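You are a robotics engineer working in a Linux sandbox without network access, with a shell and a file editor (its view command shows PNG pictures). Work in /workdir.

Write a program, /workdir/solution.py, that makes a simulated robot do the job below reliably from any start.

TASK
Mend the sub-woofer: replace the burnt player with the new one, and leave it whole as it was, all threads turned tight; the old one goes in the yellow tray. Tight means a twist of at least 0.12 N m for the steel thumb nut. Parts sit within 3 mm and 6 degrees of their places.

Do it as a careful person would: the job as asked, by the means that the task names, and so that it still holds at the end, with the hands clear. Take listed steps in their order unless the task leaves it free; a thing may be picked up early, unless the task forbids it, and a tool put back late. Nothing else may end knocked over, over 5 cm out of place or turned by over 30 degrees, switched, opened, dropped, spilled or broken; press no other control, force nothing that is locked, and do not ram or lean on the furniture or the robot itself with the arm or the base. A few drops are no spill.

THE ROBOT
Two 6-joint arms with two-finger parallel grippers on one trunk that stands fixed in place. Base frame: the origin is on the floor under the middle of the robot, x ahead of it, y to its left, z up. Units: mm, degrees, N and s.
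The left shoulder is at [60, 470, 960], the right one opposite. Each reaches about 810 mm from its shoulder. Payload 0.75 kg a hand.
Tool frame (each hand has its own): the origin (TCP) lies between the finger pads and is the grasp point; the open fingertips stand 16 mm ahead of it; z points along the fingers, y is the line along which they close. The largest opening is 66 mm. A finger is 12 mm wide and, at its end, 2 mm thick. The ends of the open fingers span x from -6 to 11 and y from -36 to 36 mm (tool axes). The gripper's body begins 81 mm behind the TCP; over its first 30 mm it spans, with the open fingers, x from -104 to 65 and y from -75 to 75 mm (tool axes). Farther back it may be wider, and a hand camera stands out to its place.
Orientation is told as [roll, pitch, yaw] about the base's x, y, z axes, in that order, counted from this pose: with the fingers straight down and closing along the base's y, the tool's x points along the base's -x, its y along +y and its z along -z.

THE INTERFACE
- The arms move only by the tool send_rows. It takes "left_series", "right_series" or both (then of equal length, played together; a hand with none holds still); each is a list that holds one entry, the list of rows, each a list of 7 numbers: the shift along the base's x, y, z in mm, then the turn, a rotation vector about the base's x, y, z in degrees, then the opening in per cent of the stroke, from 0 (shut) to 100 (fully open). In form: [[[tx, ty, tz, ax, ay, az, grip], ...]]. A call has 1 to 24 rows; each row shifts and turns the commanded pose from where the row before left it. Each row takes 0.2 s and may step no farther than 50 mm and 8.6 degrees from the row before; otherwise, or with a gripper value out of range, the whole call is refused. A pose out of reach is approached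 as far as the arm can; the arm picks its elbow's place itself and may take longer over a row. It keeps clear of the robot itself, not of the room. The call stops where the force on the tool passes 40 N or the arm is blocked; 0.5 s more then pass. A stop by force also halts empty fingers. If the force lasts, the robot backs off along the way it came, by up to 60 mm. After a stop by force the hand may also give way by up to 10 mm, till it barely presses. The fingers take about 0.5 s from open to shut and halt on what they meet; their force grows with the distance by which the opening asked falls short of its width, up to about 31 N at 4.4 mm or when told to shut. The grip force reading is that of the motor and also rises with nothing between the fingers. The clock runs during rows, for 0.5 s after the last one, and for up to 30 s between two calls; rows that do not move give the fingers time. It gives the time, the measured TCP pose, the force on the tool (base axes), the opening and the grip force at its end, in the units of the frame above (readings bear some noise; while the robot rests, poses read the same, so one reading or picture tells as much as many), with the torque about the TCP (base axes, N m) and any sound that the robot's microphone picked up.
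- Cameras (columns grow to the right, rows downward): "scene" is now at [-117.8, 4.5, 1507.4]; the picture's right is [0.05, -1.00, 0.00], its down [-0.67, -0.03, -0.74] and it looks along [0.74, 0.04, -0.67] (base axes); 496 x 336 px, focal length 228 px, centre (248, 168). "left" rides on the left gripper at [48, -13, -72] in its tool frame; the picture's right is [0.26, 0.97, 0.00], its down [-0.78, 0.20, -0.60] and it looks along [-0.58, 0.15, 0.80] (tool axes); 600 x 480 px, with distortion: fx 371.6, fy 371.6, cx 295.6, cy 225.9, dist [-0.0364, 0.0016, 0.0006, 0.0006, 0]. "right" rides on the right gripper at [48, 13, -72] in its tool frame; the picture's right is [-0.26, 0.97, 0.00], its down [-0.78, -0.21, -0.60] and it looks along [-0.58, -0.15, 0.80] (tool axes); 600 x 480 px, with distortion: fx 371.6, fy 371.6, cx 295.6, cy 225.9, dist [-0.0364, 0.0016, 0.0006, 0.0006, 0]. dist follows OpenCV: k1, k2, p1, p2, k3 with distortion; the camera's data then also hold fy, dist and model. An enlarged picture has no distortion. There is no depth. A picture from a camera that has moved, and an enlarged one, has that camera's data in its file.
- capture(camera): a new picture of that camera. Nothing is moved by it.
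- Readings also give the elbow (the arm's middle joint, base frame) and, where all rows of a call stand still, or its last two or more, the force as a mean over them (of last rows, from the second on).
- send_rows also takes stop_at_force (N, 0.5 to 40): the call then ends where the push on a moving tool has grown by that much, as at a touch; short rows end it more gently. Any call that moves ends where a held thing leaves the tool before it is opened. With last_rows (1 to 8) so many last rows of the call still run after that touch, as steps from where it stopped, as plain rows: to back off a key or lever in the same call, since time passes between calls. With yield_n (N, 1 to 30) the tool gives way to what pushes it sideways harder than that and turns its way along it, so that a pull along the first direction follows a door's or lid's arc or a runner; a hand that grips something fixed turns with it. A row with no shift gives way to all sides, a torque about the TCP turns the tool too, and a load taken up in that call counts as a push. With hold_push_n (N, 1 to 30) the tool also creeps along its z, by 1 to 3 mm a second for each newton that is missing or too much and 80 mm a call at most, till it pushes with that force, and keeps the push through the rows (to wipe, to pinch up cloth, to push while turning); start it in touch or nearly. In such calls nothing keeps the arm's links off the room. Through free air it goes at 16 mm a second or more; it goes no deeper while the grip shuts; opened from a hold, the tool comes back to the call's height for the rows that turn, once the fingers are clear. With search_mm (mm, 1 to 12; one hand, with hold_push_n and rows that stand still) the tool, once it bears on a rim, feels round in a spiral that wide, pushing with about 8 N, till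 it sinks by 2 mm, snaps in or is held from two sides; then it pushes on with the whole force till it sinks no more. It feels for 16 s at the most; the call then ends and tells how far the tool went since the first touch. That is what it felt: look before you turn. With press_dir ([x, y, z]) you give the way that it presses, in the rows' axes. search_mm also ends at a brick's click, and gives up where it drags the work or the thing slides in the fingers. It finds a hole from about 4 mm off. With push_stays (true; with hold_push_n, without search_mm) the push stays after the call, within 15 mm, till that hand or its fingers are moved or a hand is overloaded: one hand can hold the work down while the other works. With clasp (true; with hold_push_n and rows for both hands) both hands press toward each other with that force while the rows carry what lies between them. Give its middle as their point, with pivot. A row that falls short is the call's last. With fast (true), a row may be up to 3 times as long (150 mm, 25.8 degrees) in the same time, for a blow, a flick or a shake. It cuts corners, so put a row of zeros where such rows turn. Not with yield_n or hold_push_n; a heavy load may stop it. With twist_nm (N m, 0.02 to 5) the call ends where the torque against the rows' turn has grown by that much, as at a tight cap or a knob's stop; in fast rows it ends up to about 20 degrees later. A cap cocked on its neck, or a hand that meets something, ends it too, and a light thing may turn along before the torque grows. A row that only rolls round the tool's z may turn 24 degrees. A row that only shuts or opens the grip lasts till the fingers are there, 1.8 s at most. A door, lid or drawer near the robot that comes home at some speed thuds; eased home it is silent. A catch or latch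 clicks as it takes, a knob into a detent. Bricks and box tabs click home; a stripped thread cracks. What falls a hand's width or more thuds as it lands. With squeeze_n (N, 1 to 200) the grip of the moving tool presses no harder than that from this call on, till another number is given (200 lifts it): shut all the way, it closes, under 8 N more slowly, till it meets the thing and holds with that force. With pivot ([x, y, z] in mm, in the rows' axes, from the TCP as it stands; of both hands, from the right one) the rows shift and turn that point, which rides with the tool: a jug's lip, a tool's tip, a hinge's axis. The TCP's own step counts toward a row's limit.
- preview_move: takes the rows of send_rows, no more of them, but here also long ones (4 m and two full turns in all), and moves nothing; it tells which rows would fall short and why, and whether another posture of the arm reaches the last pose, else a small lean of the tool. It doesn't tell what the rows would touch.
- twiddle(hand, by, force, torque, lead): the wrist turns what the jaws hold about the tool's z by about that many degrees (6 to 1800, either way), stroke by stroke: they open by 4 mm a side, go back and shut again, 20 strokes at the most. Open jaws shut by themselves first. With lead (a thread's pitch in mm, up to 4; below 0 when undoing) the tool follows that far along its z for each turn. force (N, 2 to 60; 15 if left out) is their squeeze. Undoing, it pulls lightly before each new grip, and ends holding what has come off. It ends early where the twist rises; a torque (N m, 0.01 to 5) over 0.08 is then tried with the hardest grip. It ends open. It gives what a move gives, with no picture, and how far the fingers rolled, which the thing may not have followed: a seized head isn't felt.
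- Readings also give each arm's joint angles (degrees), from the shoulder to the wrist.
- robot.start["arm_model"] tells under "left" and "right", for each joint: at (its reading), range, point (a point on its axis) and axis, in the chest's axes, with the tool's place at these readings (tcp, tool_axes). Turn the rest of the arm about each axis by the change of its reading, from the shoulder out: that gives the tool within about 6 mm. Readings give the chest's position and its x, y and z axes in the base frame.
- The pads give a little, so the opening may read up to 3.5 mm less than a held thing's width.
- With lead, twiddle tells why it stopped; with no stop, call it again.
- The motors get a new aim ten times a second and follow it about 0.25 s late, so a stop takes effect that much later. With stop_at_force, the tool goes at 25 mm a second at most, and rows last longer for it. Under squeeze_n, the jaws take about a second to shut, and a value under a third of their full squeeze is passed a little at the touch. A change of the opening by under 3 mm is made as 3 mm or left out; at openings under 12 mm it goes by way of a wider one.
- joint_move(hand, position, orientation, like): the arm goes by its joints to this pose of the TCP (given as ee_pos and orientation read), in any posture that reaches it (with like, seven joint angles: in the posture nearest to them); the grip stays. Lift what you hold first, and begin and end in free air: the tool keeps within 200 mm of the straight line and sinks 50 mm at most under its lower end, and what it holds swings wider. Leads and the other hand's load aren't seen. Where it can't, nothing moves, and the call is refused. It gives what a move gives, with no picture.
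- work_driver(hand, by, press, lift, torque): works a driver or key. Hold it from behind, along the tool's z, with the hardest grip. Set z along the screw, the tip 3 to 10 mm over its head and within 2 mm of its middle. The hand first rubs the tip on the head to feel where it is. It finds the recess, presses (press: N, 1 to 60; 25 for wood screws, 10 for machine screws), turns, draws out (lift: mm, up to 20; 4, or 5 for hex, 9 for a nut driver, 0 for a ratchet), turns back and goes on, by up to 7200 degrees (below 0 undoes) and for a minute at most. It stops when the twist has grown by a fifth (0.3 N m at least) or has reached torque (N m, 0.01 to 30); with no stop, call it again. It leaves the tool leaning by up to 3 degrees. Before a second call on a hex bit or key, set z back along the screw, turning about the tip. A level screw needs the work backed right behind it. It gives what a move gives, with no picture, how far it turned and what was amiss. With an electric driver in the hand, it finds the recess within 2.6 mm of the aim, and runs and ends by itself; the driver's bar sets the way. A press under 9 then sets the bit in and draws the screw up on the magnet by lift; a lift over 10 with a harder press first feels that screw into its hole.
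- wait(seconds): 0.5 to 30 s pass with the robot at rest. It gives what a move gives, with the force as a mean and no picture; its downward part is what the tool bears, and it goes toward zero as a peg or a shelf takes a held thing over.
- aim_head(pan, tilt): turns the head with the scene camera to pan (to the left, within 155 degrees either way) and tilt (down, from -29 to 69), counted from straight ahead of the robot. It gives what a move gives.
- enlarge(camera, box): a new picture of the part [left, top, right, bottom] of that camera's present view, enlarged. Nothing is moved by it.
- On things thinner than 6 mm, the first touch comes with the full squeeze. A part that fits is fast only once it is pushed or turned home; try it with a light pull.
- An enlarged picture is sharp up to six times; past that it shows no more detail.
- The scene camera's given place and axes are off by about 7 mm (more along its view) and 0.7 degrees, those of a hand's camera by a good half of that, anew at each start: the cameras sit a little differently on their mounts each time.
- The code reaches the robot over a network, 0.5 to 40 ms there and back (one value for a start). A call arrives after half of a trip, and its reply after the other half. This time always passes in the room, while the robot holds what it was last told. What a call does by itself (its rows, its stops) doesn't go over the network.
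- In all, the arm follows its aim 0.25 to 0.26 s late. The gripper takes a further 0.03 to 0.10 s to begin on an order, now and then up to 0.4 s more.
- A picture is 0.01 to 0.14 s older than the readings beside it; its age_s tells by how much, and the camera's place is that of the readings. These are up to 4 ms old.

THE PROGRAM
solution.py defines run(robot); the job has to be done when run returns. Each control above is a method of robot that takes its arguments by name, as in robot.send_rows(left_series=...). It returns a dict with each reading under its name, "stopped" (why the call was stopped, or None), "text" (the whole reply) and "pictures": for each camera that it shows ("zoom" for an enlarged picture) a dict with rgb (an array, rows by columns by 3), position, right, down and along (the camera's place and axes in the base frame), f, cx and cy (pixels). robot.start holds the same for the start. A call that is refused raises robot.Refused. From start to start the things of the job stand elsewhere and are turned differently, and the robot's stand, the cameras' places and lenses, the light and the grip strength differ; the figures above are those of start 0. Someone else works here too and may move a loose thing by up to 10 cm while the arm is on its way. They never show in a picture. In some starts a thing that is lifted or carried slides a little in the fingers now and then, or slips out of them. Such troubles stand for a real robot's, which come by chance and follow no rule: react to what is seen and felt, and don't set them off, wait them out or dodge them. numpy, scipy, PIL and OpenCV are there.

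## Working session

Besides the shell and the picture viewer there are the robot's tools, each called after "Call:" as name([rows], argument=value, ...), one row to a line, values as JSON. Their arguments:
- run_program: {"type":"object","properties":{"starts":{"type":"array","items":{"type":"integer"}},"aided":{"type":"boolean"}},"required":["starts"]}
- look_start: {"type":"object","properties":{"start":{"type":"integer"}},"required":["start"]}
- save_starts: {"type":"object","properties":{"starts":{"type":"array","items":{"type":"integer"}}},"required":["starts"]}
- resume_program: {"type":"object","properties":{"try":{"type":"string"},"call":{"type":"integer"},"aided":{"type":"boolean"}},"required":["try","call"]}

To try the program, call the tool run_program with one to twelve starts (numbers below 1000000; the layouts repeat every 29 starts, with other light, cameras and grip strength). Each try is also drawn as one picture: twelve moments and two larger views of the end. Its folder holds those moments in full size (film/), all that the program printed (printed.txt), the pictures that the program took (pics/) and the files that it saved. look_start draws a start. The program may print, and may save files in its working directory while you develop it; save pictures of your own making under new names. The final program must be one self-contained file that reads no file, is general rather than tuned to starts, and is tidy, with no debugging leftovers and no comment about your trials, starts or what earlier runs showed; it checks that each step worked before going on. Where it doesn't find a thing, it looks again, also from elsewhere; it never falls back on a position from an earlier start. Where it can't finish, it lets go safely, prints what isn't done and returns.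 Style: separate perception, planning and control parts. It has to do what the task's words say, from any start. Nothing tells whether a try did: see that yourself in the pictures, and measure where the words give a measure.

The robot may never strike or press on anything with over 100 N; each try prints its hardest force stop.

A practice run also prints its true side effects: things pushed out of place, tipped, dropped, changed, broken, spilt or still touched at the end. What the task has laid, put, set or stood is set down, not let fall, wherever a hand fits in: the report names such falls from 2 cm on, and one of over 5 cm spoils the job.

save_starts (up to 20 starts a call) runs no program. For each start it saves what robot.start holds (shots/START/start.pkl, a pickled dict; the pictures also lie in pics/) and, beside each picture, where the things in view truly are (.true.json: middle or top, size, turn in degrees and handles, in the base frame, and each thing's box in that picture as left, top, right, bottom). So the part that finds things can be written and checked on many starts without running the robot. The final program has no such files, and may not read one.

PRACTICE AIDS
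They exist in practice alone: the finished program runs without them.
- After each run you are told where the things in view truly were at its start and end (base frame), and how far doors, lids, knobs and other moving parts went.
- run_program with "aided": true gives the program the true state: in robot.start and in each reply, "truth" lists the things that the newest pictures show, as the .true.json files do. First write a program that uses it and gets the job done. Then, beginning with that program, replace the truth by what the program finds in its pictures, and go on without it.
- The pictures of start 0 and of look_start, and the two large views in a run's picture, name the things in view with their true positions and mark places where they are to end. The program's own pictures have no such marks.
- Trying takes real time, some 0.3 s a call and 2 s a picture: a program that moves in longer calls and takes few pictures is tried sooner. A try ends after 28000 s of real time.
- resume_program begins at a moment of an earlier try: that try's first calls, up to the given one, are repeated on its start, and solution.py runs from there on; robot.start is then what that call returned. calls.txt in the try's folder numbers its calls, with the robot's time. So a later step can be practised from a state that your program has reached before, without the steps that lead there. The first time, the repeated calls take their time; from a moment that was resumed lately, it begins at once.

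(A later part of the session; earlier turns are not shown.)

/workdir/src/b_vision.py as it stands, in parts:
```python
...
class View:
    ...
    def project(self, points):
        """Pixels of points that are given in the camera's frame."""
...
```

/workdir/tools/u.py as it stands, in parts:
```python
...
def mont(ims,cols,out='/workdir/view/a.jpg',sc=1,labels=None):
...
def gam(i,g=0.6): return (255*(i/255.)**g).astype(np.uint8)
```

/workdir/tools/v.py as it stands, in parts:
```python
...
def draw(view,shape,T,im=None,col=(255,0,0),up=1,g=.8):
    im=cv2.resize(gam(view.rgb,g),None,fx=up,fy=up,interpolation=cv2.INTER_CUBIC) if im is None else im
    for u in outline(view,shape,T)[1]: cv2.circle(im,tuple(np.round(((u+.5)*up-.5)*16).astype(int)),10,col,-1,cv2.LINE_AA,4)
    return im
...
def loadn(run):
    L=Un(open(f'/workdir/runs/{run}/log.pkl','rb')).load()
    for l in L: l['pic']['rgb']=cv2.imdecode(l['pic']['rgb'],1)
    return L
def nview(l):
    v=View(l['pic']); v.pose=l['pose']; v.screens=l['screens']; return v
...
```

```bash
cd /workdir; cat src/h_hand.py src/i_eyes.py
```

```text
# ======================================================================================
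# Control: one hand
# ======================================================================================

STILL = np.zeros(6)


class Hand:
    """The joints are soft and sticky. The tool stops at a repeatable place only if it comes down
    to it the same way each time, and it follows small shifts much better than small turns."""
    STROKE = 66.
    STIFFNESS = np.array([43, 265, 227, 78, 37, 10.])  # of the joints, in N m for a radian
    SAG, DRAG = 5., 12.  # the loads, in N, by which the tool hangs under its aim at rest, and going up

    def __init__(self, robot, side, calibration):
        self.robot, self.side, self.calibration = robot, side, calibration
        self.arm = calibration.arms[side]
        self.note(robot.start)
        self.told_mount = inv(self.arm.tool) @ View(robot.start["pictures"][side]).read
        calibration.mounts[side] = self.told_mount
        self.grip, self.load, self.sounds = 100., None, ""
        self.aim = moved(self.read, self.SAG * self.give())  # the pose that the rows have commanded
        self.free_lag = STILL  # how the aim differed from the tool when that last came down in free air
        self.slanted = 0.  # the strain that the aim is set aside for

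    # ---- readings

    def note(self, reply):
        angles = reply[self.side + "_orientation"]
        self.read = pose(Rotation.from_euler("xyz", angles, degrees=True).as_matrix() @ FINGERS_DOWN,
                         reply[self.side + "_ee_pos"])
        self.joints = np.array(reply[self.side + "_joint angles"], float)[Kinematics.MOVING]
        self.opening = float(reply[self.side + "_grip_width"])
        self.force = np.array(reply.get(self.side + "_mean force", reply[self.side + "_force"]), float)
        self.torque = np.array(reply[self.side + "_torque"], float)

    @property
    def pose(self):
        return self.calibration.tool(self.side, self.read, self.joints)

    @property
    def strain(self):
        """How far the aim pulls upward on the tool, in mm."""
        return self.aim[2, 3] - self.read[2, 3] - self.free_lag[2]

    def give(self):
        """How the aim has to leave the tool for each newton of a plumb pull."""
        J = self.arm.jacobian(self.joints)
        return J @ np.degrees(np.degrees(J[2]) / 1000 / self.STIFFNESS)

    def miss(self, goal):
        """The way from the fingertips, or from the foot of their load, to where they are at the goal."""
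        point = self.load.local[:3, 3] if self.load else TIP * UP
        return apply(goal, point) - apply(self.pose, point)

    def reading_for(self, goal):
        """What the tool will read when it truly is at the goal."""
        joints = self.joints.copy()
        for waypoint in route(self.arm, self.read, goal, 0)[3::4]:
            joints = self.arm.solve(waypoint, joints)
        read = goal
        for _ in range(3):
            joints = self.arm.solve(within_reach(self.arm, read), joints)
            read = read @ inv(self.calibration.tool(self.side, read, joints)) @ goal
        return within_reach(self.arm, read)

    # ---- moves through free air

    def send(self, steps, grips=None):
        grips = [self.grip] * len(steps) if grips is None else grips
        rows = [[float(value) for value in step] + [float(grip)] for step, grip in zip(steps, grips)]
        self.grip = grips[-1]
        for first in range(0, len(rows), 24):
            reply = self.robot.send_rows(**{self.side + "_series": [rows[first:first + 24]]})
            self.note(reply)
            self.sounds += " ".join(line for line in reply["text"].splitlines() if line.startswith("heard"))
            for step in steps[first:first + 24]:
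                self.aim = moved(self.aim, step)
            trouble = reply["stopped"] or "short by" in reply["text"] and "a move fell short"
            if trouble:
                self.aim, self.free_lag, self.slanted = pose(self.aim[:3, :3], self.read[:3, 3]), STILL, 0.
                if norm(gap(self.aim, self.read)) > 3:
                    self.aim = self.read
            if self.load and self.opening < self.load.width - 8:
                part, self.load = self.load, None
                part.place(part.pose)
                raise Lost(part)
            if trouble:
                raise Mishap(trouble)

    def follow(self, aims, pause=1):
        aims = [self.aim] + aims
        self.send([step for here, there in zip(aims, aims[1:]) for step in split(gap(there, here), 45)] + [STILL] * pause)

    def run_up(self, aim):
        """The pose over an aim from which every joint takes up its play on the way down."""
        outward = self.arm.outward(aim[:3, 3])
        return within_reach(self.arm, shift(*(25 * UP - 2 * outward + 3 * np.cross(UP, outward))) @ aim, 2)

    def come_down(self, way, aim):
        self.follow(way + [moved(aim, gap(way[-1], aim) * share) for share in (1, .6, .25, 0)], 2)
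        self.free_lag, self.slanted = gap(self.aim, self.read), 0.

    def travel(self, goal):
        """Goes to a pose by way of a height at which hand and load pass over everything."""
        hanging = TIP
        if self.load:
            hanging = max(TIP, self.pose[2, 3] - apply(self.load.pose, np.concatenate(self.load.shape.corners))[:, 2].min())
        height = self.calibration.box()[2, 3] + CRUISE + hanging + self.read[2, 3] - self.pose[2, 3] + 10
        change = gap(goal, self.pose)
        if norm(change[:2]) < 8 and norm(change[3:]) < 8:
            height = 0
        aim = self.reading_for(goal)
        self.come_down(route(self.arm, self.aim, self.run_up(aim), height), aim)

    def settle(self, goal, across=.5, along=1.5):
        """Comes down to a nearby goal again and again, with a better aim each time, till it is there."""
        wanted = self.reading_for(goal)
        for attempt in range(7):
            miss, twist = self.miss(goal), gap(wanted, self.read)[3:]
            askew = norm(twist[:2]) > 1.2 or abs(twist[2]) > .7
            if attempt and self.force[2] > 7:
                if miss[2] < -3.5:
                    raise Mishap(f"something is in the way of the {self.side} hand")
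                goal = shift(z=-miss[2]) @ goal
                miss[2] = (self.force[2] - 5) / 3
            if attempt and not askew and norm(miss[:2]) < across and abs(miss[2]) < along:
                return
            miss *= np.where(np.abs(miss) < (1, 1, 2), .7, 1)
            aim = moved(self.aim, gap(wanted, self.read)) if askew and attempt < 3 else shift(*miss) @ self.aim
            aim = within_reach(self.arm, aim, 3)
            top = self.run_up(aim)
            self.come_down([moved(self.aim, gap(top, self.aim) / 2), top], aim)

    def rise(self, height):
        strain = self.DRAG * self.give()[2]
        start = moved(self.aim, self.slant(strain) + np.r_[0, 0, max(strain - self.strain, 0), 0, 0, 0])
        self.follow([within_reach(self.arm, shift(z=z) @ start, 3) for z in np.linspace(0, height, int(height / 8) + 2)])

    def retire(self):
        """Goes out of the way of the other arm and of the scene camera."""
        side = np.sign(self.arm.shoulder[1])
        goal = pose(FINGERS_DOWN, self.arm.shoulder + (190, -40 * side, 130))
        if norm(gap(goal, self.pose)[:3]) > 40:
            self.travel(goal)

    # ---- moves in touch

        self.send([STILL], [float(np.clip(100 * opening / self.STROKE, 0, 100))])

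    def slant(self, strain):
        """The step aside that makes a plumb force of a strain."""
        give, change, self.slanted = self.give(), strain - self.slanted, strain
        return change * give / give[2] * (1, 1, 0, 1, 1, 1)

    def ease(self, lift=SAG):
        """Takes back what the hand presses or pulls with. With no lift, it just stays in touch."""
        self.slanted = lift * self.give()[2]
        self.send(split(self.free_lag + lift * self.give() - gap(self.aim, self.read), 8) + [STILL])

    def inch(self, height, toward=None):
        """A short step up or down, steered toward the plumb line through a pose."""
        aside = (0, 0) if toward is None else np.clip(.6 * self.miss(toward)[:2], -1, 1)
        strain = self.strain + height / 2 if abs(self.strain) > 3 or height > 0 else 0
        self.send([np.r_[aside, height, 0, 0, 0] + self.slant(strain), STILL])

    def sink(self, goal, steer_above=0.):
        """Goes down over the goal till it bears lightly, or is 8 mm under it; gives the height left."""
        drag = np.clip(self.force[2], 2, 6)
        for _ in range(30):
            height = -self.miss(goal)[2]
            if self.force[2] > drag + 4 or self.strain < -8 or height < -8:
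                break
            self.inch(-4 if height > 6 else -2.5, goal if height > steer_above and self.strain > -3 else None)
        return -self.miss(goal)[2]

    def press(self, force):
        """Presses down with up to that force; tells whether something clicked home."""
        self.sounds = ""
        while self.force[2] < force and norm(self.force) < 35 and self.strain > -60 and "click" not in self.sounds:
            self.inch(-3)
        return "click" in self.sounds

    def pull(self, height, force):
        """Draws straight up with up to that force; tells whether it rose that far with no great load."""
        start = self.pose
        self.ease()
        while self.force[2] > -force and self.strain < 60:
            self.inch(3, start)
            risen = -self.miss(start)[2]
            if risen > 3.5 and self.force[2] < -11:
                return False
            if risen >= height:
                return True
        return False

    def stroke(self, angle, end, count=1, squeezed_to=0.):
        """Opens, rolls back, grips and turns by the angle, anticlockwise from above, to the pose `end`."""
        twist = gap(end, self.pose)[3:]
        fix = np.r_[np.clip(.6 * self.miss(end), -4, 4), np.clip(.5 * twist, -3, 3) * (norm(twist) > 1.5)]
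        half = np.r_[0, 0, 0, -moved(self.aim, fix)[:3, 2] * angle / 2]
        wide, shut = 100 * 28 / self.STROKE, 100 * squeezed_to / self.STROKE
        steps = [STILL, STILL, -half, -half, STILL, half, half, STILL] * count
        steps[1] = fix
        self.send(steps, ([wide] * 4 + [shut] * 4) * count)


def split(six, pace):
    """A move as rows of at most that many mm, and of a turn that a row allows."""
    count = int(max(1, np.ceil(norm(six[:3]) / pace), np.ceil(norm(six[3:]) / 7.5)))
    return [six / count] * count


# ======================================================================================
# Looking: taking pictures from the right places, and keeping the beliefs up to date
# ======================================================================================

TABLE_GUESS = 740.
FOUND = .42  # the least score at which a thing counts as seen


class Eyes:
    def __init__(self, robot, bench, hands, calibration):
        self.robot, self.bench, self.hands, self.calibration = robot, bench, hands, calibration
        self.scene_fix = np.eye(4)  # brings the scene camera into line with the hands

    # ---- pictures

    def zoomed(self, camera, view, points):
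        """An enlarged picture of these points (camera frame), if they are in the camera's view."""
        pixels, size = view.project(points), (view.width, view.height)
        low, high = np.clip(pixels.min(0), 0, size), np.clip(pixels.max(0), 0, size)
        if (high - low).min() < 20:
            return view
        return View(self.robot.enlarge(camera=camera, box=[int(value) for value in (*low, *high)])["pictures"]["zoom"])

    def scene(self, centre, reach):
        view = View(self.robot.capture(camera="scene")["pictures"]["scene"])
        corners = centre + grid((-1, 1), (-1, 1), (0, 1)) * np.r_[np.broadcast_to(reach, 2), 40]
        view = self.zoomed("scene", view, apply(inv(self.scene_fix @ view.read), corners))
        view.pose = self.scene_fix @ view.read
        return view

    def through(self, hand, of_load=False):
        view, mount = View(self.robot.capture(camera=hand.side)["pictures"][hand.side]), self.calibration.mount(hand.side)
        hand.read = view.read @ inv(hand.told_mount)
        view.pose = hand.pose @ mount
        view.screens.append((finger_shape(hand.opening, .7), inv(mount)))
        if hand.load and not of_load:
            view.screens.append((hand.load.shape, inv(mount) @ hand.load.local))
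        return view

    def look_at(self, hand, target, distance, roll=0., lean=0.):
        tool = viewpoint(hand.arm, hand.told_mount, target, distance, roll, lean)
        while apply(tool, TIP * UP)[2] < self.bench.table + CRUISE + 10:
            distance += 10
            tool = viewpoint(hand.arm, hand.told_mount, target, distance, roll, lean)
        hand.travel(tool)
        return self.through(hand)

    def views_around(self, centre):
        """Views for a search, nearest first, each with the middle and the radius of what it covers."""
        for hand in self.hands.values():
            hand.retire()
        centre = np.r_[centre[:2], self.bench.table]
        tiles = sorted(grid((330, 560), np.arange(-460, 461, 230), [centre[2]]), key=lambda tile: norm(tile - centre))
        for tile in [centre] + tiles:
            yield self.scene(tile, 170), tile, 135
        for tile in [centre] + tiles[:6]:
            for hand in sorted(self.hands.values(), key=lambda hand: norm(tile - hand.arm.shoulder)):
                if 330 < norm(tile - hand.arm.shoulder) < 800 and not hand.load:
                    view = self.look_at(hand, tile, 340)
                    hand.retire()
                    yield view, tile, 150

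    # ---- the sub-woofer

    def spot_woofer(self, view, centre, radius, rise):
        shape = self.bench.assembly()
        score, T = best_standing(view, shape, overhead_guesses(view, shape, np.eye(4), centre, radius, range(0, 360, 4)), rise)
        return level(T) if score > FOUND - .07 else None

    def survey(self):
        """Finds the things of the job, gauges both arms against the sub-woofer and maps the table."""
        for hand in self.hands.values():
            hand.retire()
        for pan in (0, 35, -35):
            self.robot.aim_head(pan=pan, tilt=52)
            middle = apply(spin(pan), (460, 0, TABLE_GUESS))
            wide = self.scene(middle, (280, 600))
            box = self.spot_woofer(wide, middle, 400, 3)
            if box is not None:
                box = self.spot_woofer(self.scene(apply(box, DECK * UP), 150), box[:3, 3], 40, 5)
            if box is not None:
                break
        else:
            raise Mishap("the sub-woofer was not found")
        self.calibration.state[-4:] = *box[:3, 3], heading(box)
        for hand in sorted(self.hands.values(), key=lambda hand: norm(box[:3, 3] - hand.arm.shoulder)):
            self.gauge(hand)
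        self.scene_fix = self.calibration.box() @ inv(box) @ self.scene_fix
        wide.pose = self.scene_fix @ wide.read
        middle[2] = self.bench.table
        for part in (self.bench.tray, self.bench.new):
            self.seek(part, part.pose[:3, 3] if self.spot(wide, part, middle, 400) else middle)
        self.bench.ground = ground_map(wide, self.bench.resting(), self.bench.table)

    def gauge(self, hand):
        """Learns where the camera sits from the fingers, then the arm's errors from several views."""
        self.look_at(hand, apply(self.calibration.box(), 142 * UP), 280)
        told = seen = inv(hand.told_mount)
        for opening, widths in ((66, (15, 12, 8, 6, 4, 3, 2, 1, 1, 1)), (36, (3, 2, 1, 1))):
            hand.set_grip(opening)
            view = self.through(hand)
            view.screens.clear()
            seen = refine(view, finger_shape(hand.opening), told, np.eye(4), (4, 4, 4, .5, .5, .5), seen, widths).T
        self.calibration.mounts[hand.side] = inv(seen)
        hand.set_grip(66)
        for distance, roll, lean in ((280, 0, 0), (230, 55, 5), (230, -55, 5), (190, 0, 25), (170, 0, 0)):
            self.sight(hand, self.look_at(hand, apply(self.calibration.box(), 142 * UP), distance, roll, lean), 0)
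        hand.retire()

    def sight(self, hand, view=None, doubt=1.5):
        """Measures the sub-woofer from a hand's camera. It may have slid by `doubt` mm, or been moved."""
        view, shape, calibration = view or self.through(hand), self.bench.assembly(), self.calibration
        frame = inv(calibration.mount(hand.side))

        def best_fit(reach):
            expected = inv(view.pose) @ calibration.box()
            starts = [expected] + (swivel_guesses(view, shape, expected, reach) if reach else [])
            return max((refine(view, shape, expected, frame, (20, 20, 20, 6, 6, 6) if not doubt else (8, 8, 3, 1, 1, 4), start)
                        for start in starts), key=lambda fit: fit.merit)

        fit = best_fit(0)
        if fit.merit < .7 or not doubt:
            fit = best_fit(70)
        if fit.merit < .5:
            box = self.spot_woofer(view, calibration.box()[:3, 3], 140, 2)
            if box is not None:
                calibration.move_box(box)
                fit = best_fit(20)
        if fit.merit < .5:
            raise Lost(self.bench.woofer)
        sighting = hand.side, hand.read, hand.joints, fit, frame
        calibration.doubt_box(doubt, doubt / 2)
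        if calibration.surprise(*sighting) > 6:
            calibration.doubt_box(15, 6)
        calibration.learn(*sighting)
        view.pose = hand.pose @ calibration.mount(hand.side)
        return view

    # ---- loose parts

    def accept(self, view, part, guesses):
        """Takes the best of the guesses for the part's place, if the picture bears it out."""
        others = [other.pose[:3, 3] for other in self.bench.resting(part) if other.width == part.width]
        guesses = [guess for guess in guesses if all(norm(guess[:3, 3] - other) > 14 for other in others)]
        score, T = best_standing(view, part.shape, guesses)
        if score < FOUND:
            return False
        T = level(T)
        if part.pose is not None and part.period < 360:
            change = heading(T) - heading(part.pose)
            T = T @ spin((wrap(change, part.period) if part.period else 0) - change)
        part.place(T, self.bench.woofer if T[2, 3] > self.bench.table + DECK - 10 else None)
        return True

    def spot(self, view, part, centre, radius):
        """Looks for a part that stands within the radius of the centre, and at its level."""
        headings = np.arange(0, part.period, 5) if part.period else [0]
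        return self.accept(view, part, overhead_guesses(view, part.shape, np.eye(4), centre, radius, headings))

    def confirm(self, hand, part):
        """Measures a thing from close by, where it is believed to be."""
        view = self.through(hand)
        if self.bench.woofer in (part, part.carrier):
            self.sight(hand, view)
        if part is self.bench.woofer or part.seated:
            return
        headings = heading(part.pose) + (np.arange(-8, 9, 4) if part.period else np.zeros(1))
        guesses = overhead_guesses(view, part.shape, np.eye(4), part.pose[:3, 3], 10, headings, 3)
        if not self.accept(view, part, guesses + [part.pose]):
            raise Lost(part)

    def locate(self, hand, part):
        """Looks for a part from well above the place where it was last seen."""
        place = part.pose[:3, 3]
        if not self.spot(self.look_at(hand, place + part.height * UP, 220), part, place, 120):
            raise Lost(part)

    def seek(self, part, near):
        """Searches the whole table for a thing."""
        for view, centre, radius in self.views_around(near):
            if part is self.bench.woofer:
                box = self.spot_woofer(view, centre, radius + 100, 2)
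                if box is not None:
                    return self.calibration.move_box(box)
            elif any(self.spot(view, part, centre + height * UP, radius) for height in self.levels(part)):
                return
        raise Mishap(f"the {part.name} was not found")

    def levels(self, part):
        """The heights over the table at which a part may have come to stand."""
        if part in (self.bench.tray, self.bench.panel) or self.bench.ground is None:
            return [0]
        return [0, DECK + 32] if self.bench.panel.seated else [0, DECK, 32]

    def check_load(self, hand):
        """Measures how the held part sits between the fingers."""
        part, view = hand.load, self.through(hand, of_load=True)
        camera = inv(self.calibration.mount(hand.side))
        pads = shift(1.5, 0, TIP - 4)
        spread = (3, .3, 2, 1, 5, 1.5) if part.period else (2, .3, 1, .5, 3, 1)
        fit = max((refine(view, part.shape, camera @ part.local, camera @ pads, spread, camera @ shift(x, 0, z) @ part.local)
                   for x, z in grid((0, -3, 3), (0, 3))), key=lambda fit: fit.merit)
        if fit.merit > .3:
            part.local = inv(camera) @ fit.T
```

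```bash
cd /workdir; cat src/j_skills.py src/k_job.py exp/common.py exp/s.py; cat tools/ed.py tools/v.py tools/show.py
```

```text
# ======================================================================================
# Control: handling the parts
# ======================================================================================

STROKE_TURN = 44.  # what the fingers can turn a nut by without touching the player
THREAD_PITCH, THREAD_TURNS = .8, 6
PUSH_FIT = 30.


class Skills:
    def __init__(self, bench, hands, eyes, planner):
        self.bench, self.hands, self.eyes, self.planner = bench, hands, eyes, planner

    def call_hand(self, side):
        for hand in self.hands.values():
            if hand.side != side:
                hand.retire()
        return self.hands[side]

    # ---- picking and placing

    def grasp(self, hand, part, hold):
        """Shuts the fingers on a part, with the tool at `hold` in the part's frame."""
        over = max(part.height - part.hold[2], 8)
        hand.grip = 100 * part.gape / Hand.STROKE
        hand.travel(shift(z=over + 18) @ part.pose @ hold)
        self.eyes.confirm(hand, part)
        hand.settle(part.pose @ hold, .8, 1.2)
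        hand.set_grip(0)
        if not -2 < hand.opening - part.width < 4:
            hand.set_grip(part.gape)
            raise Lost(part)

    def lift(self, hand, part, hold, force):
        """Draws the grasped part off its place."""
        held = inv(hold)
        slid = apply(inv(hand.pose) @ part.pose, part.hold) - apply(held, part.hold)
        if not hand.pull(part.depth + 1 if part.seated else 5, force):
            hand.ease()
            hand.set_grip(part.gape)
            raise Mishap(f"the {part.name} does not come off")
        if hand.opening < part.width - 4:
            hand.set_grip(part.gape)
            raise Lost(part)
        part.place(hand.pose @ shift(slid[0], 0, slid[2]) @ held, hand)
        hand.load = part
        hand.rise(15)
        self.eyes.check_load(hand)

    def offer(self, hand, base, target, depth):
        """Lowers the load onto a target that rides on `base`; gives how high over it the load stopped."""
        part = hand.load
        relative = inv(base.pose) @ target if base else None
        hand.travel(shift(z=depth + 22) @ target @ inv(part.local))
        self.eyes.check_load(hand)
        if base:
            if part is not self.bench.panel:
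                self.eyes.confirm(hand, base)
            target = base.pose @ relative
        goal = target @ inv(part.local)
        hand.settle(shift(z=depth + 5) @ goal, .4 if depth else 1.5, 2)
        return hand.sink(goal, steer_above=depth - 2)

    def release(self, hand, carrier=None):
        part = hand.load
        hand.ease(0)
        part.place(level(part.pose), carrier)
        hand.load = None
        hand.set_grip(part.gape)
        hand.rise(max(part.height - part.hold[2], 8) + 20)

    def bring(self, part, goals, prices=0., loosen=None):
        """Gets a part into a hand that can put it at one of the goals(); gives the hand and that goal."""
        for _ in range(4):
            holder = next((hand for hand in self.hands.values() if hand.load is part), None)
            leg = self.planner.leg(part, goals(), prices, holder and holder.side)
            hand = self.call_hand(leg.side)
            if not holder:
                if part.carrier is None:
                    self.eyes.locate(hand, part)
                    leg = self.planner.leg(part, goals(), prices)
                    hand = self.call_hand(leg.side)
                if part.seated and loosen:
                    loosen(hand, part, leg.grasp)
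                else:
                    self.grasp(hand, part, leg.stance @ leg.grasp)
                    part.local = part.local @ leg.stance
                    self.lift(hand, part, leg.grasp, 32 if part.seated else 15)
                leg = self.planner.leg(part, goals(), prices, hand.side)
            if leg.last:
                return hand, leg.target
            self.set_down(hand, None, leg.target)
        raise Mishap(f"the {part.name} could not be passed on")

    def set_down(self, hand, base, target):
        part = hand.load
        if abs(self.offer(hand, base, target, 0)) > 6:
            raise Mishap(f"the place for the {part.name} is not free")
        self.release(hand, base if base is self.bench.woofer else None)
        self.eyes.confirm(hand, part)

    # ---- the sub-woofer as a whole

    def slide(self, goal):
        """Slides the closed sub-woofer over the table by the ring of its port."""
        woofer = self.bench.woofer
        side, hold = self.planner.slide(goal)
        hand = self.call_hand(side)
        self.grasp(hand, woofer, hold)
        hold = inv(woofer.pose) @ hand.pose
        try:
            for _ in range(50):
                error = gap(goal @ hold, hand.pose)
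                if norm(error[:2]) < 3:
                    break
                if norm(hand.force[:2]) > 28:
                    raise Mishap("the sub-woofer does not slide")
                ahead = error[:2] * min(1, 10 / norm(error[:2]))
                hand.send(split(np.r_[ahead, np.clip(.3 * (hand.force[2] - 3) + error[2], -2, 1), .3 * error[3:]], 5))
        finally:
            self.eyes.calibration.move_box(hand.pose @ inv(hold))
        hand.ease()
        hand.set_grip(woofer.gape)
        hand.rise(35)
        self.eyes.sight(hand)

    # ---- threads

    def unscrew(self, hand, nut, hold):
        """Turns a nut till it comes off its stud, and lifts it."""
        end, turned = spin(STROKE_TURN / 2) @ hold, 360 * (nut.local[2, 3] - nut.seat[2, 3]) / THREAD_PITCH
        self.grasp(hand, nut, end)
        hand.ease()
        while True:
            for _ in range(2):
                hand.stroke(STROKE_TURN, nut.pose @ end, 2)
            turned += 4 * STROKE_TURN
            nut.local = shift(z=THREAD_PITCH * min(turned / 360, THREAD_TURNS)) @ nut.seat
            if turned > 360 * THREAD_TURNS:
                if hand.pull(3, 9):
                    break
                hand.ease()
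            if turned > 360 * (THREAD_TURNS + 5):
                raise Mishap(f"the {nut.name} does not come off")
            self.eyes.sight(hand)
        nut.local = shift(z=3.5) @ nut.local @ spin(STROKE_TURN / 2)
        self.lift(hand, nut, hold, 14)

    def screw_on(self, hand, nut, hold):
        """Turns a nut that sits on its stud till it is tight."""
        end = spin(-STROKE_TURN / 2) @ hold
        for count in range(int(360 * (THREAD_TURNS + 3) / STROKE_TURN)):
            hand.stroke(-STROKE_TURN, nut.pose @ end, squeezed_to=nut.width - .5)
            nut.local = shift(z=THREAD_PITCH * max(THREAD_TURNS - count * STROKE_TURN / 360, 0)) @ nut.seat
            if hand.torque[2] > .1:
                return
            if count % 5 == 4:
                self.eyes.sight(hand)
        raise Mishap(f"the {nut.name} does not get tight")


# ======================================================================================
# The job
# ======================================================================================

class Job:
    def __init__(self, robot):
        arms = {side: Kinematics(robot.start, side) for side in ("left", "right")}
        calibration = Calibration(arms, shift(z=TABLE_GUESS))
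        self.bench = Bench(calibration)
        self.hands = {side: Hand(robot, side, calibration) for side in arms}
        self.eyes = Eyes(robot, self.bench, self.hands, calibration)
        self.planner = Planner(self.bench, arms)
        self.skills = Skills(self.bench, self.hands, self.eyes, self.planner)
        self.home = None

    def steps(self):
        bench = self.bench
        return [("find the things", self.survey, ()),
                ("bring the sub-woofer within reach", self.make_room, ()),
                *[(f"pull off {knob.name}", self.park, (knob,)) for knob in bench.knobs],
                ("lift off the face panel", self.park, (bench.panel,)),
                *[(f"undo {nut.name}", self.remove_nut, (nut,)) for nut in bench.nuts],
                ("lift off the clamp frame", self.remove_frame, ()),
                ("put the burnt player in the tray", self.discard, ()),
                ("put in the new player", self.insert, (bench.new,)),
                ("put back the clamp frame", self.insert, (bench.frame,)),
                *[(f"screw on {nut.name}", self.fit_nut, (nut,)) for nut in bench.nuts],
                ("press the face panel home", self.insert, (bench.panel, PUSH_FIT)),
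                *[(f"press {knob.name} home", self.insert, (knob, PUSH_FIT)) for knob in bench.knobs]]

    def survey(self):
        self.eyes.survey()
        self.home = self.bench.woofer.pose

    def make_room(self):
        bench, planner = self.bench, self.planner
        planner.booked.clear()
        try:
            place = planner.working_place()
        except Mishap:
            spots = planner.free_spots(bench.new, range(0, 360, 30), 25, 25)
            prices = np.array([-norm(gap(spot, bench.woofer.pose)[:2]) / 3 for spot in spots])
            self.lay(bench.new, None, spots, prices - prices.min())
            place = planner.working_place()
        if norm(gap(place, bench.woofer.pose)) > 1:
            self.skills.slide(place)
        for part in (bench.panel, *bench.knobs):
            planner.book(part)

    def lay(self, part, base, places, prices=0., loosen=None):
        hand, target = self.skills.bring(part, lambda: base.pose @ np.array(places) if base else places, prices, loosen)
        self.skills.set_down(hand, base, target)

    def park(self, part):
        self.lay(part, None, [self.planner.book(part)])

    def remove_nut(self, nut):
        place = shift(-32 + .75 * (nut.seat[0, 3] - CRADLE[0]), -2, DECK)
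        self.lay(nut, self.bench.woofer, [place @ spin(angle) for angle in (-90, 90)], loosen=self.skills.unscrew)

    def remove_frame(self):
        self.lay(self.bench.frame, self.bench.panel, [shift(-36, 0, 32) @ spin(angle) for angle in (-30, 30, 150, 210)])

    def discard(self):
        angles = grid((0, 180), (0, -15, 15, -30, 30))
        self.lay(self.bench.old, self.bench.tray, [shift(z=4) @ spin(angle) for angle in angles.sum(1)], np.abs(angles[:, 1]))

    def insert(self, part, force=0.):
        woofer = self.bench.woofer
        hand, target = self.skills.bring(part, lambda: [woofer.pose @ part.seat])
        if self.skills.offer(hand, woofer, target, part.depth) > (part.depth - 2 if force else 2):
            raise Mishap(f"the {part.name} does not go in")
        if force:
            hand.press(force)
        self.skills.release(hand, woofer)
        self.eyes.confirm(hand, part)
        self.bench.seat(part)

    def fit_nut(self, nut):
        woofer, raised = self.bench.woofer, shift(z=THREAD_PITCH * THREAD_TURNS) @ nut.seat
        hand, target = self.skills.bring(nut, lambda: [woofer.pose @ raised @ spin(angle) for angle in (0, 180)])
        if self.skills.offer(hand, woofer, target, nut.depth - THREAD_PITCH * THREAD_TURNS) > 3:
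            raise Mishap(f"the {nut.name} does not go on")
        hand.ease()
        hand.load = None
        self.bench.seat(nut)
        nut.local = raised
        self.skills.screw_on(hand, nut, min(grasps(nut)[0], key=lambda hold: norm(gap(nut.pose @ hold, hand.pose))))


# ---------------------------------------------------------------- development harness
import pickle, functools, traceback
np.set_printoptions(precision=1, suppress=True, linewidth=200)
LOG=[]; CTX=[]; STATE=None; STOP=99; CALLS0=0
def extra(r): return [l for l in r['text'].split('\n') if not l.startswith(('left_','right_','left joints','right joints','time','chest','head '))]
class Proxy:
    def __init__(s,r,n=0): s.r=r; s.n=n; s.t=0; s.start=r.start; s.Refused=r.Refused; s.truth=None; s.rows=open('rows.txt','w')
    def __getattr__(s,k):
        def f(**a):
            r=getattr(s.r,k)(**a); s.n+=1; s.t=r.get('time',s.t)
            if r.get('pictures'): s.pic=list(r['pictures'].values())[0]; s.truth=r.get('truth')
            s.last=r
            if k=='send_rows' and (extra(r) or r['stopped']): say('  !',r['stopped'],*extra(r))
            return r
        return f
    def __reduce__(s): return (get_proxy,())
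def get_proxy(): return PX
def say(*a): print('%4d %4.0f'%(PX.n,PX.t),*a)
def tru(*names):
    for t in PX.truth or []:
        if 'centre' in t and any(n in t['name'] for n in names): say('    true',t['name'],t['centre'],t.get('yaw'),t.get('tilt'),t.get('foot_top_z'))
def hook(cls,name):
    def deco(g):
        f=getattr(cls,name); setattr(cls,name,functools.wraps(f)(lambda *a,**k:g(f,*a,**k)))
    return deco
def tipbox(h): return apply(inv(h.calibration.box())@h.pose,(0,0,16))
def keep(view,tag):
    p=dict(PX.pic); p['rgb']=cv2.imencode('.png',view.rgb)[1]
    view.log=dict(tag=CTX[-1]+':'+tag,n=PX.n,pic=p,pose=view.pose,screens=list(view.screens),truth=PX.truth,fits=[]); LOG.append(view.log); return view
@hook(Eyes,'through')
def _(f,s,h,of_load=False):
    v=keep(f(s,h,of_load),'load' if of_load else h.side); v.log.update(tool=h.pose,mount=s.calibration.mount(h.side),box=s.calibration.box(),opening=h.opening); return v
@hook(Eyes,'scene')
def _(f,s,*a): return keep(f(s,*a),'scene')
_refine=refine; BEST=[]
def refine(view,shape,*a,**k):
    f=_refine(view,shape,*a,**k); BEST.append((f.merit,f,view,shape)); return f
def best():
    m,f,v,sh=max(BEST,key=lambda b:b[0]); v.log['fits'].append((sh,f.T)); return 'm%.2f n%d'%(m,f.count)
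@hook(Eyes,'sight')
def _(f,s,h,*a):
    BEST.clear(); b=s.calibration.box()
    try: return f(s,h,*a)
    finally:
        t=best(); d=gap(s.calibration.box(),b)[[0,1,2,5]]
        if norm(d)>2.5 and CTX[-1]!='0' or float(t[1:5])<.58: say('  sight',t,d)
_bs=best_standing; SC=[0]
def best_standing(view,shape,*a,**k):
    r=_bs(view,shape,*a,**k); SC[0]=r[0]
    if r[1] is not None: view.log['fits'].append((shape,inv(view.pose)@r[1]))
    return r
@hook(Eyes,'accept')
def _(f,s,v,p,*a,**k):
    b=p.pose; r=f(s,v,p,*a,**k); say('  see',p.name,'%.2f'%SC[0],r and (p.pose[:3,3] if b is None else gap(p.pose,b)[[0,1,2,5]])); return r
@hook(Eyes,'check_load')
def _(f,s,h):
    BEST.clear(); p=h.load; b=p.local@shift(*p.hold); r=f(s,h); say('  load',best(),gap(p.local@shift(*p.hold),b),'w',h.opening); return r
@hook(Hand,'send')
def _(f,h,steps,*a,**k):
    try: return f(h,steps,*a,**k)
    finally: print(PX.n,PX.t,h.side[0],len(steps),np.sum(steps,0),'tip',tipbox(h),'F',h.force,'Tz %.2f'%h.torque[2],'w',h.opening,'lag',gap(h.aim,h.read)-h.free_lag,*extra(PX.last),file=PX.rows,flush=True); h.fmin=min(getattr(h,'fmin',0),h.force[2])
@hook(Hand,'sink')
def _(f,h,g,*a,**k): r=f(h,g,*a,**k); say('  sink left %.1f'%r,'xy',h.miss(g)[:2],'F',h.force); return r
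@hook(Hand,'pull')
def _(f,h,*a): h.fmin=0; r=f(h,*a); say('  pull',a,r,'Fmin',h.fmin,'w',h.opening) if h.grip==0 or h.fmin<-7 else None; return r
@hook(Hand,'press')
def _(f,h,*a): z=h.pose[2,3]; r=f(h,*a); say('  press',r,'F',h.force,'dz %.1f'%(h.pose[2,3]-z),'strain %.0f'%h.strain); return r
@hook(Skills,'grasp')
def _(f,s,h,p,*a):
    f(s,h,p,*a)
    if GRASP_PICS: v=s.eyes.through(h); v.log.update(tag='grasp '+p.name,part=p.pose)
GRASP_PICS=False
@hook(Hand,'settle')
def _(f,h,g,*a):
    n=PX.n; f(h,g,*a)
    if PX.n-n>3: say('  settle',PX.n-n,h.miss(g),gap(g,h.pose)[3:],'slack %.0f'%h.arm.slack(h.read))
@hook(Planner,'leg')
def _(f,s,p,*a):
    g=f(s,p,*a)
    if len(p.leans)>1: say('  leg',g.side,'stance',rotvec(g.stance),'lean',round(180-tilt(g.grasp)),g.target[:2,3],round(heading(g.target)),g.last)
    return g
class Pk(pickle.Pickler):
    def persistent_id(s,o):
        if isinstance(o,Proxy): return 'PX'
        if isinstance(o,type) and globals().get(o.__name__) is o and o.__module__==Proxy.__module__: return o.__name__
class Un(pickle.Unpickler):
    def persistent_load(s,i): return globals()[i]
def save(o,name):
    with open(name,'wb') as f: Pk(f).dump(o)
def after(job): pass
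def run(robot):
    global PX
    import io, zlib
    PX=Proxy(robot); first=0
    if STATE:
        job,first,PX.n=Un(io.BytesIO(zlib.decompress(STATE))).load()
        for h in job.hands.values():
            if h.side+'_ee_pos' in robot.start: h.note(robot.start)
        fresh=Bench(job.eyes.calibration)
        for a,b in zip([job.bench.woofer]+job.bench.parts,[fresh.woofer]+fresh.parts):
            a.__dict__={**b.__dict__,**{k:v for k,v in a.__dict__.items() if k in('carrier','local','seated')}}
    else: job=Job(PX)
    try:
        for k,(name,f,a) in enumerate(job.steps()):
            if k<first: continue
            if k>=STOP: break
            CTX.append(str(k)); say('STEP',k,name)
            job.attempt(f,*a) if hasattr(job,'attempt') else f(*a)
            save((job,k+1,PX.n),'state%d.pkl'%(k+1))
        CTX.append('x'); say('END'); after(job)
    except Exception: print(''.join(traceback.format_exc().splitlines(True)[-7:]))
    finally: save(LOG,'log.pkl')
STOP=13
def after(job):
    h=job.hands['left']; half=np.r_[0,0,0,h.aim[:3,2]]
    say(h.torque,h.opening); h.set_grip(0); say(h.torque,h.opening,h.joints[5]); h.set_grip(28); h.send([-15*half]*2); h.set_grip(0)
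    for k in range(14):
        h.send([1.5*half,STILL,STILL]); say(h.torque[2],h.joints[5],h.opening)
        if h.torque[2]>.35: break
    job.eyes.through(h); print([t for t in PX.truth if 'nut' in t['name']])
def sub(f,a,b):
    f='/workdir/'+f; s=open(f).read(); assert a in s,(f,a); open(f,'w').write(s.replace(a,b,1))
def cut(f,a,z,b):
    f='/workdir/'+f; s=open(f).read(); i=s.index(a); j=s.index(z,i) if z else len(s); open(f,'w').write(s[:i]+b+s[j:])
import sys,glob; sys.path[:0]=['/workdir/tools']
from u import *
exec(''.join(open(f).read() for f in sorted(glob.glob('/workdir/src/*.py'))))
def mkview(l):
    v=View(l['pic']); v.pose=l['pose']
    if l.get('mount') is not None: v.screens=[(finger_shape(l['opening'],.7),inv(l['mount']))]
    return v
def draw(view,shape,T,im=None,col=(255,0,0),up=1,g=.8):
    im=cv2.resize(gam(view.rgb,g),None,fx=up,fy=up,interpolation=cv2.INTER_CUBIC) if im is None else im
    for u in outline(view,shape,T)[1]: cv2.circle(im,tuple(np.round(((u+.5)*up-.5)*16).astype(int)),10,col,-1,cv2.LINE_AA,4)
    return im
def ortho(v,T,x0,x1,y0,y1,z,S=3,g=1):
    X,Y=np.meshgrid(np.arange(x0,x1,1/S),np.arange(y1,y0,-1/S)); uv=v.project(apply(T,np.dstack([X,Y,X*0+z]))).astype(np.float32)
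    o=gam(cv2.remap(v.rgb,uv[...,0],uv[...,1],cv2.INTER_CUBIC),g); st=20 if S<4 else 10
    for x in range(-200,201,st):
        if x0<x<x1: cv2.putText(o,str(x),(int((x-x0)*S)-10,o.shape[0]-3),0,.35,(255,0,255))
        for y in range(-200,201,st): cv2.circle(o,(int((x-x0)*S),int((y1-y)*S)),1,(255,0,255),-1)
    for y in range(-200,201,st): cv2.putText(o,str(y),(1,int((y1-y)*S)+4),0,.35,(255,0,255))
    return o
def truthpose(l,name,k=0):
    t=[t for t in l['truth'] if name in t['name'] and 'centre' in t][k]; return shift(*t['centre'][:2],t['foot_top_z'][0])@spin(t['yaw']+90)
def bundle(make,par,views,Ts,widths=(4,3,2,1.5,1,1),tie=None,ps=(10,3)):
    """fits shape parameters (dict) and per-view poses"""
    keys=list(par); x=np.array([par[k] for k in keys],float)+1e-3*np.arange(len(keys)); x0=x.copy(); Ts=list(Ts); n=len(x); tie=tie or list(range(len(views)))
    def allp(x,eye):
        s=make(**dict(zip(keys,x))); h=s.hides; s.hides=lambda p,e:np.zeros(len(p),bool); return s.edges(eye),h
    for wd in widths:
        m=max(tie)+1; H=np.diag(np.r_[np.full(n,1/25),np.tile([ps[0]**-2.]*3+[ps[1]**-2.]*3,m)]); b=np.r_[(x0-x)/25,np.zeros(6*m)]; sh=[]
        for v,T,i in zip(views,Ts,tie):
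            eye=inv(T)[:3,3]; (P,D,S),h=allp(x,eye); Pc=apply(T,P); uv=v.project(Pc); t=unit(v.project(apply(T,P+.1*D))-uv); nn=np.c_[t[:,1],-t[:,0]]
            ok=~h(P,eye)&v.inside(uv)&~v.screened(Pc)&(Pc[:,2]>15)
            if ok.sum()<5: sh.append(0); continue
            d,w=nearest_edges(v,uv[ok],nn[ok],S[ok],wd*(v.focal[0]/370)**.7); sh.append(w.mean()); J=np.zeros((ok.sum(),len(b)))
            f=lambda Q:((v.project(apply(T,Q))-uv)*nn).sum(1)[ok]/1e-5
            for k in range(n): J[:,k]=f(allp(x+1e-5*np.eye(n)[k],eye)[0][0])
            for k in range(6): J[:,n+6*i+k]=f(apply(motion(1e-5*np.eye(6)[k]),P))
            H+=J.T@(J*w[:,None]); b+=J.T@(w*d)
        dx=np.linalg.solve(H,b); x+=dx[:n]; Ts=[T@motion(dx[n+6*i:n+6*i+6]) for T,i in zip(Ts,tie)]
    sd=np.sqrt(np.diag(np.linalg.inv(H))); print(' '.join('%s=%.2f(%.2f)'%a for a in zip(keys,x,sd)),np.round(sh,2))
    return make(**dict(zip(keys,x))),Ts
class Un(pickle.Unpickler):
    def persistent_load(s,i): return globals()[i]
def loadn(run):
    L=Un(open(f'/workdir/runs/{run}/log.pkl','rb')).load()
    for l in L: l['pic']['rgb']=cv2.imdecode(l['pic']['rgb'],1)
    return L
def nview(l):
    v=View(l['pic']); v.pose=l['pose']; v.screens=l['screens']; return v
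def shown(l):
    v=nview(l); im=gam(v.rgb,.8).copy()
    for (sh,T),c in zip(l['fits'][::-1],((255,0,0),(0,0,255),(255,0,255))): draw(v,sh,T,im,c)
    return im
exec(open('/workdir/tools/v.py').read())
# show.py run call call ... : pictures at (or last before) these calls with their fits
L=loadn(sys.argv[1]); S=[[l for l in L if l['n']<=int(n)][-1] for n in sys.argv[2:]]
mont([shown(l) for l in S],min(len(S),3 if len(S)!=4 else 2),sc=.75 if len(S)>2 else 1,labels=['%d %s'%(l['n'],l['tag']) for l in S])
```

```bash
cd /workdir; cat runs/026_start0/printed.txt | tail -30; tail -22 runs/026_start0/rows.txt | cut -c1-220; cat tools/u.py; python3 - <<'E'
exec(open('/workdir/tools/v.py').read())
L=loadn('026_start0'); print([(l['n'],l['tag']) for l in L])
E
```

```text
 485    0 STEP 11 put back the clamp frame
 487  912   see clamp frame 0.79 [ 0.  -1.2 -0.3  0.1]
 489  917   see clamp frame 0.66 [ 0.3  1.5 -0.2 -0.1]
 494  928   settle 5 [-0.6  0.6 -1.2] [-0.3 -0.5  0. ] slack 246
 500  934   pull (5, 15) True Fmin -5.5 w 36.8
 502  935   load m0.67 n219 [ 0.4  1.  -0.1 -0.  -0.5 -0.1] w 36.8
 504  941   load m0.73 n222 [-0.  -0.  -0.2  0.2  0.2  0.1] w 36.8
 509  950   settle 4 [ 0.1  0.3 -0.1] [ 0.  -0.4  0.6] slack 79
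 518  959   sink left -1.8 xy [ 0.2 -0.1] F [ 1.9 -2.   8.8]
 522  962   see clamp frame 0.64 [-0.4  0.5 -0.1 -0. ]
 522  962 STEP 12 screw on thumb nut 1
 525  970   see thumb nut 1 0.61 [0.4 0.7 1.  0. ]
 534  982   pull (5, 15) True Fmin -4.1 w 19.8
 536  983   load m0.45 n97 [-2.5  0.8  1.8  0.2 -2.7 -0. ] w 19.8
 539  990   load m0.56 n97 [-1.3  0.3  1.4 -0.9 -3.1 -0.5] w 19.8
 544  999   settle 4 [ 0.1 -0.1  0.1] [ 0.  -0.1 -0.3] slack 109
 546 1001   sink left 4.1 xy [-0.4  0. ] F [ 0.3 -0.8  8.5]
Traceback (most recent call last):
  File "solution.py", line 1867, in run
    job.attempt(f,*a) if hasattr(job,'attempt') else f(*a)
                                                     ~^^^^
  File "solution.py", line 1752, in fit_nut
    raise Mishap(f"the {nut.name} does not go on")
<run_path>.Mishap: the thumb nut 1 does not go on

518 958.8 l 2 [ 0.   0.  -2.5  0.   0.   0. ] tip [-27.1 -38.8 118.7] F [ 1.9 -2.   8.8] Tz -0.02 w 36.8 lag [ 0.3  0.3 -2.2  0.1  0.1 -0.1]
519 959.8 l 2 [-0.3 -0.3  2.2 -0.1 -0.1  0.1] tip [-27.1 -38.8 118.7] F [ 0.4 -0.1  6.9] Tz -0.02 w 36.8 lag [ 0.  0.  0. -0.  0.  0.]
520 960.7 l 1 [0. 0. 0. 0. 0. 0.] tip [-27.6 -38.4 117.9] F [ 0.1 -0.1  2.6] Tz 0.00 w 52.8 lag [ 0.5 -0.4  0.8 -0.1 -0.1 -0.4]
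521 962.5 l 6 [ 4.1 -3.9 42.4 -1.4 -1.4  0. ] tip [-26.2 -40.6 143.7] F [ 1.5 -1.3 -4.9] Tz -0.04 w 52.8 lag [ 2.8 -2.1 17.5 -1.5 -1.4 -0.4]
524 970.0 l 28 [-52.9  45.8 -22.4   0.5   2.2 -89.7] tip [-74.3   5.8 141.8] F [ 0.6 -0.3  3.2] Tz -0.02 w 35.8 lag [ 0.3 -0.1 -2.8 -0.3 -0.3 -0.2]
526 972.9 l 8 [  2.6  -6.5 -26.9   0.    0.    0. ] tip [-71.   -1.5 113.9] F [ 0.4 -0.4  2.9] Tz -0.03 w 35.8 lag [-0.   0.1  0.8  0.   0.   0. ]
527 975.0 l 8 [-1.7  1.3  0.9  0.   0.   0. ] tip [-72.4   0.3 114.8] F [ 0.5 -0.7  2.9] Tz -0.07 w 35.8 lag [-0.1 -0.5 -0.   0.   0.   0. ]
528 976.0 l 1 [0. 0. 0. 0. 0. 0.] tip [-72.5   0.3 114.5] F [ 1.4 -0.8  7.4] Tz -0.02 w 19.8 lag [ 0.1  0.   0.3  0.1  0.1 -0.1]
529 976.9 l 2 [ 1.6 -1.7  4.8 -0.6 -0.6  0.1] tip [-72.2  -0.2 114.4] F [ 3.4 -3.   4.1] Tz 0.06 w 19.8 lag [ 1.4 -1.3  5.2 -0.4 -0.4 -0.2]
530 977.9 l 2 [ 0.4 -0.3  3.  -0.2 -0.2 -0. ] tip [-72.5  -0.2 114.5] F [-0.1  1.3 -2. ] Tz 0.01 w 19.8 lag [ 2.1 -1.5  8.1 -0.7 -0.7 -0.2]
531 978.8 l 2 [ 1.  -0.7  3.  -0.3 -0.3 -0. ] tip [-72.5  -1.  114.7] F [ 4.1 -2.8 -1.4] Tz 0.03 w 19.8 lag [ 3.1 -1.4 11.  -0.7 -1.  -0.2]
532 979.8 l 2 [ 1.  -0.2  3.  -0.3 -0.3  0. ] tip [-72.7  -0.9 115.4] F [-0.5  0.9 -4.1] Tz 0.06 w 19.8 lag [ 4.2 -1.8 13.2 -1.1 -1.4 -0.2]
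533 980.7 l 2 [ 0.8 -0.1  3.  -0.2 -0.2  0. ] tip [-71.8  -2.  117.9] F [ 3.1 -4.3 -2.6] Tz 0.00 w 19.8 lag [ 4.2 -0.8 13.8 -0.9 -1.2 -0.2]
534 981.7 l 2 [-0.3  0.8  3.  -0.1 -0.1  0. ] tip [-71.6  -1.9 120.9] F [ 2.9 -3.5 -3.7] Tz 0.00 w 19.8 lag [ 3.8 -0.1 13.9 -0.8 -1.1 -0.2]
535 983.0 l 4 [-1.   1.  15.   0.3  0.3 -0. ] tip [-73.9  -0.1 134.4] F [ 0.7 -1.1 -5.5] Tz -0.01 w 19.8 lag [ 4.8 -0.8 15.3 -1.3 -1.6 -0.2]
538 990.0 l 29 [-13.7 -31.3  14.6   4.3   2.7  89.3] tip [-85.7 -31.9 163.2] F [0.1 0.1 2.6] Tz -0.07 w 19.8 lag [ 0.3  0.   0.8  0.2  0.4 -0. ]
541 992.5 l 8 [  1.2  -7.4 -15.6  -1.4   3.   -0.2] tip [-84.8 -37.8 148.2] F [ 0.5 -0.4  2.6] Tz -0.05 w 19.8 lag [-0.5 -1.6 -0.7  0.1 -0.1 -0.2]
542 994.6 l 8 [-0.5 -1.3 -0.2  0.   0.   0. ] tip [-85.7 -40.2 147.4] F [ 0.7 -0.3  2.8] Tz 0.00 w 19.8 lag [ 0.3  1.1  0.6 -0.1  0.   0.1]
543 996.7 l 8 [0.1 1.1 0.4 0.  0.  0. ] tip [-85.3 -39.5 148.6] F [ 0.7 -0.2  2.6] Tz -0.04 w 19.8 lag [-0.2  0.4 -0.8  0.  -0.  -0.1]
544 998.9 l 8 [-0.1  0.3 -0.5  0.   0.   0. ] tip [-85.6 -38.9 147.8] F [ 0.6 -0.2  2.9] Tz -0.01 w 19.8 lag [ 0.2 -0.3  0.3  0.   0.   0. ]
545 999.8 l 2 [ 0.1 -0.1 -4.   0.   0.   0. ] tip [-85.4 -39.  143.6] F [ 0.5 -0.9  3.5] Tz -0.04 w 19.8 lag [-0.   0.   0.2  0.   0.   0. ]
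546 1000.8 l 2 [-0. -0. -4.  0.  0.  0.] tip [-85.1 -39.1 140.8] F [ 0.3 -0.8  8.5] Tz -0.01 w 19.8 lag [-0.3  0.1 -1.   0.   0.1 -0.1]
import numpy as np, cv2, pickle
def load(run): return pickle.load(open(f'/workdir/runs/{run}/log.pkl','rb'))
def mont(ims,cols,out='/workdir/view/a.jpg',sc=1,labels=None):
    h=max(i.shape[0] for i in ims); w=max(i.shape[1] for i in ims)
    rows=(len(ims)+cols-1)//cols
    M=np.zeros((rows*h,cols*w,3),np.uint8)
    for k,i in enumerate(ims):
        i=np.ascontiguousarray(i if i.ndim==3 else np.dstack([i]*3)).astype(np.uint8).copy()
        cv2.putText(i,str(labels[k] if labels else k),(3,int(14/min(sc,1))),0,0.5/min(sc,1),(255,255,0),1 if sc>0.6 else 2)
        M[k//cols*h:k//cols*h+i.shape[0],k%cols*w:k%cols*w+i.shape[1]]=i
    if sc!=1: M=cv2.resize(M,None,fx=sc,fy=sc,interpolation=cv2.INTER_AREA if sc<1 else cv2.INTER_CUBIC)
    cv2.imwrite(out,M[:,:,::-1],[cv2.IMWRITE_JPEG_QUALITY,90])
def gam(i,g=0.6): return (255*(i/255.)**g).astype(np.uint8)
[(487, '11:left'), (489, '11:left'), (502, '11:load'), (504, '11:load'), (505, '11:left'), (522, '11:left'), (525, '12:left'), (536, '12:load'), (539, '12:load'), (540, '12:left')]
```

```bash
cd /workdir; python3 - <<'E'
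exec(open('/workdir/tools/v.py').read())
L=loadn('026_start0')
ims=[]
for l in L:
    if l['n'] in (536,539):
        v=nview(l); sh,T=l['fits'][-1]
        c=v.project(T[:3,3]).astype(int)
        for d in (0,1):
            im=draw(v,sh,T,up=3) if d else cv2.resize(gam(v.rgb,.8),None,fx=3,fy=3,interpolation=cv2.INTER_CUBIC)
            ims.append(im[3*(c[1]-75):3*(c[1]+75),3*(c[0]-85):3*(c[0]+85)])
mont(ims,2)
E
```

```text
(no output)
```

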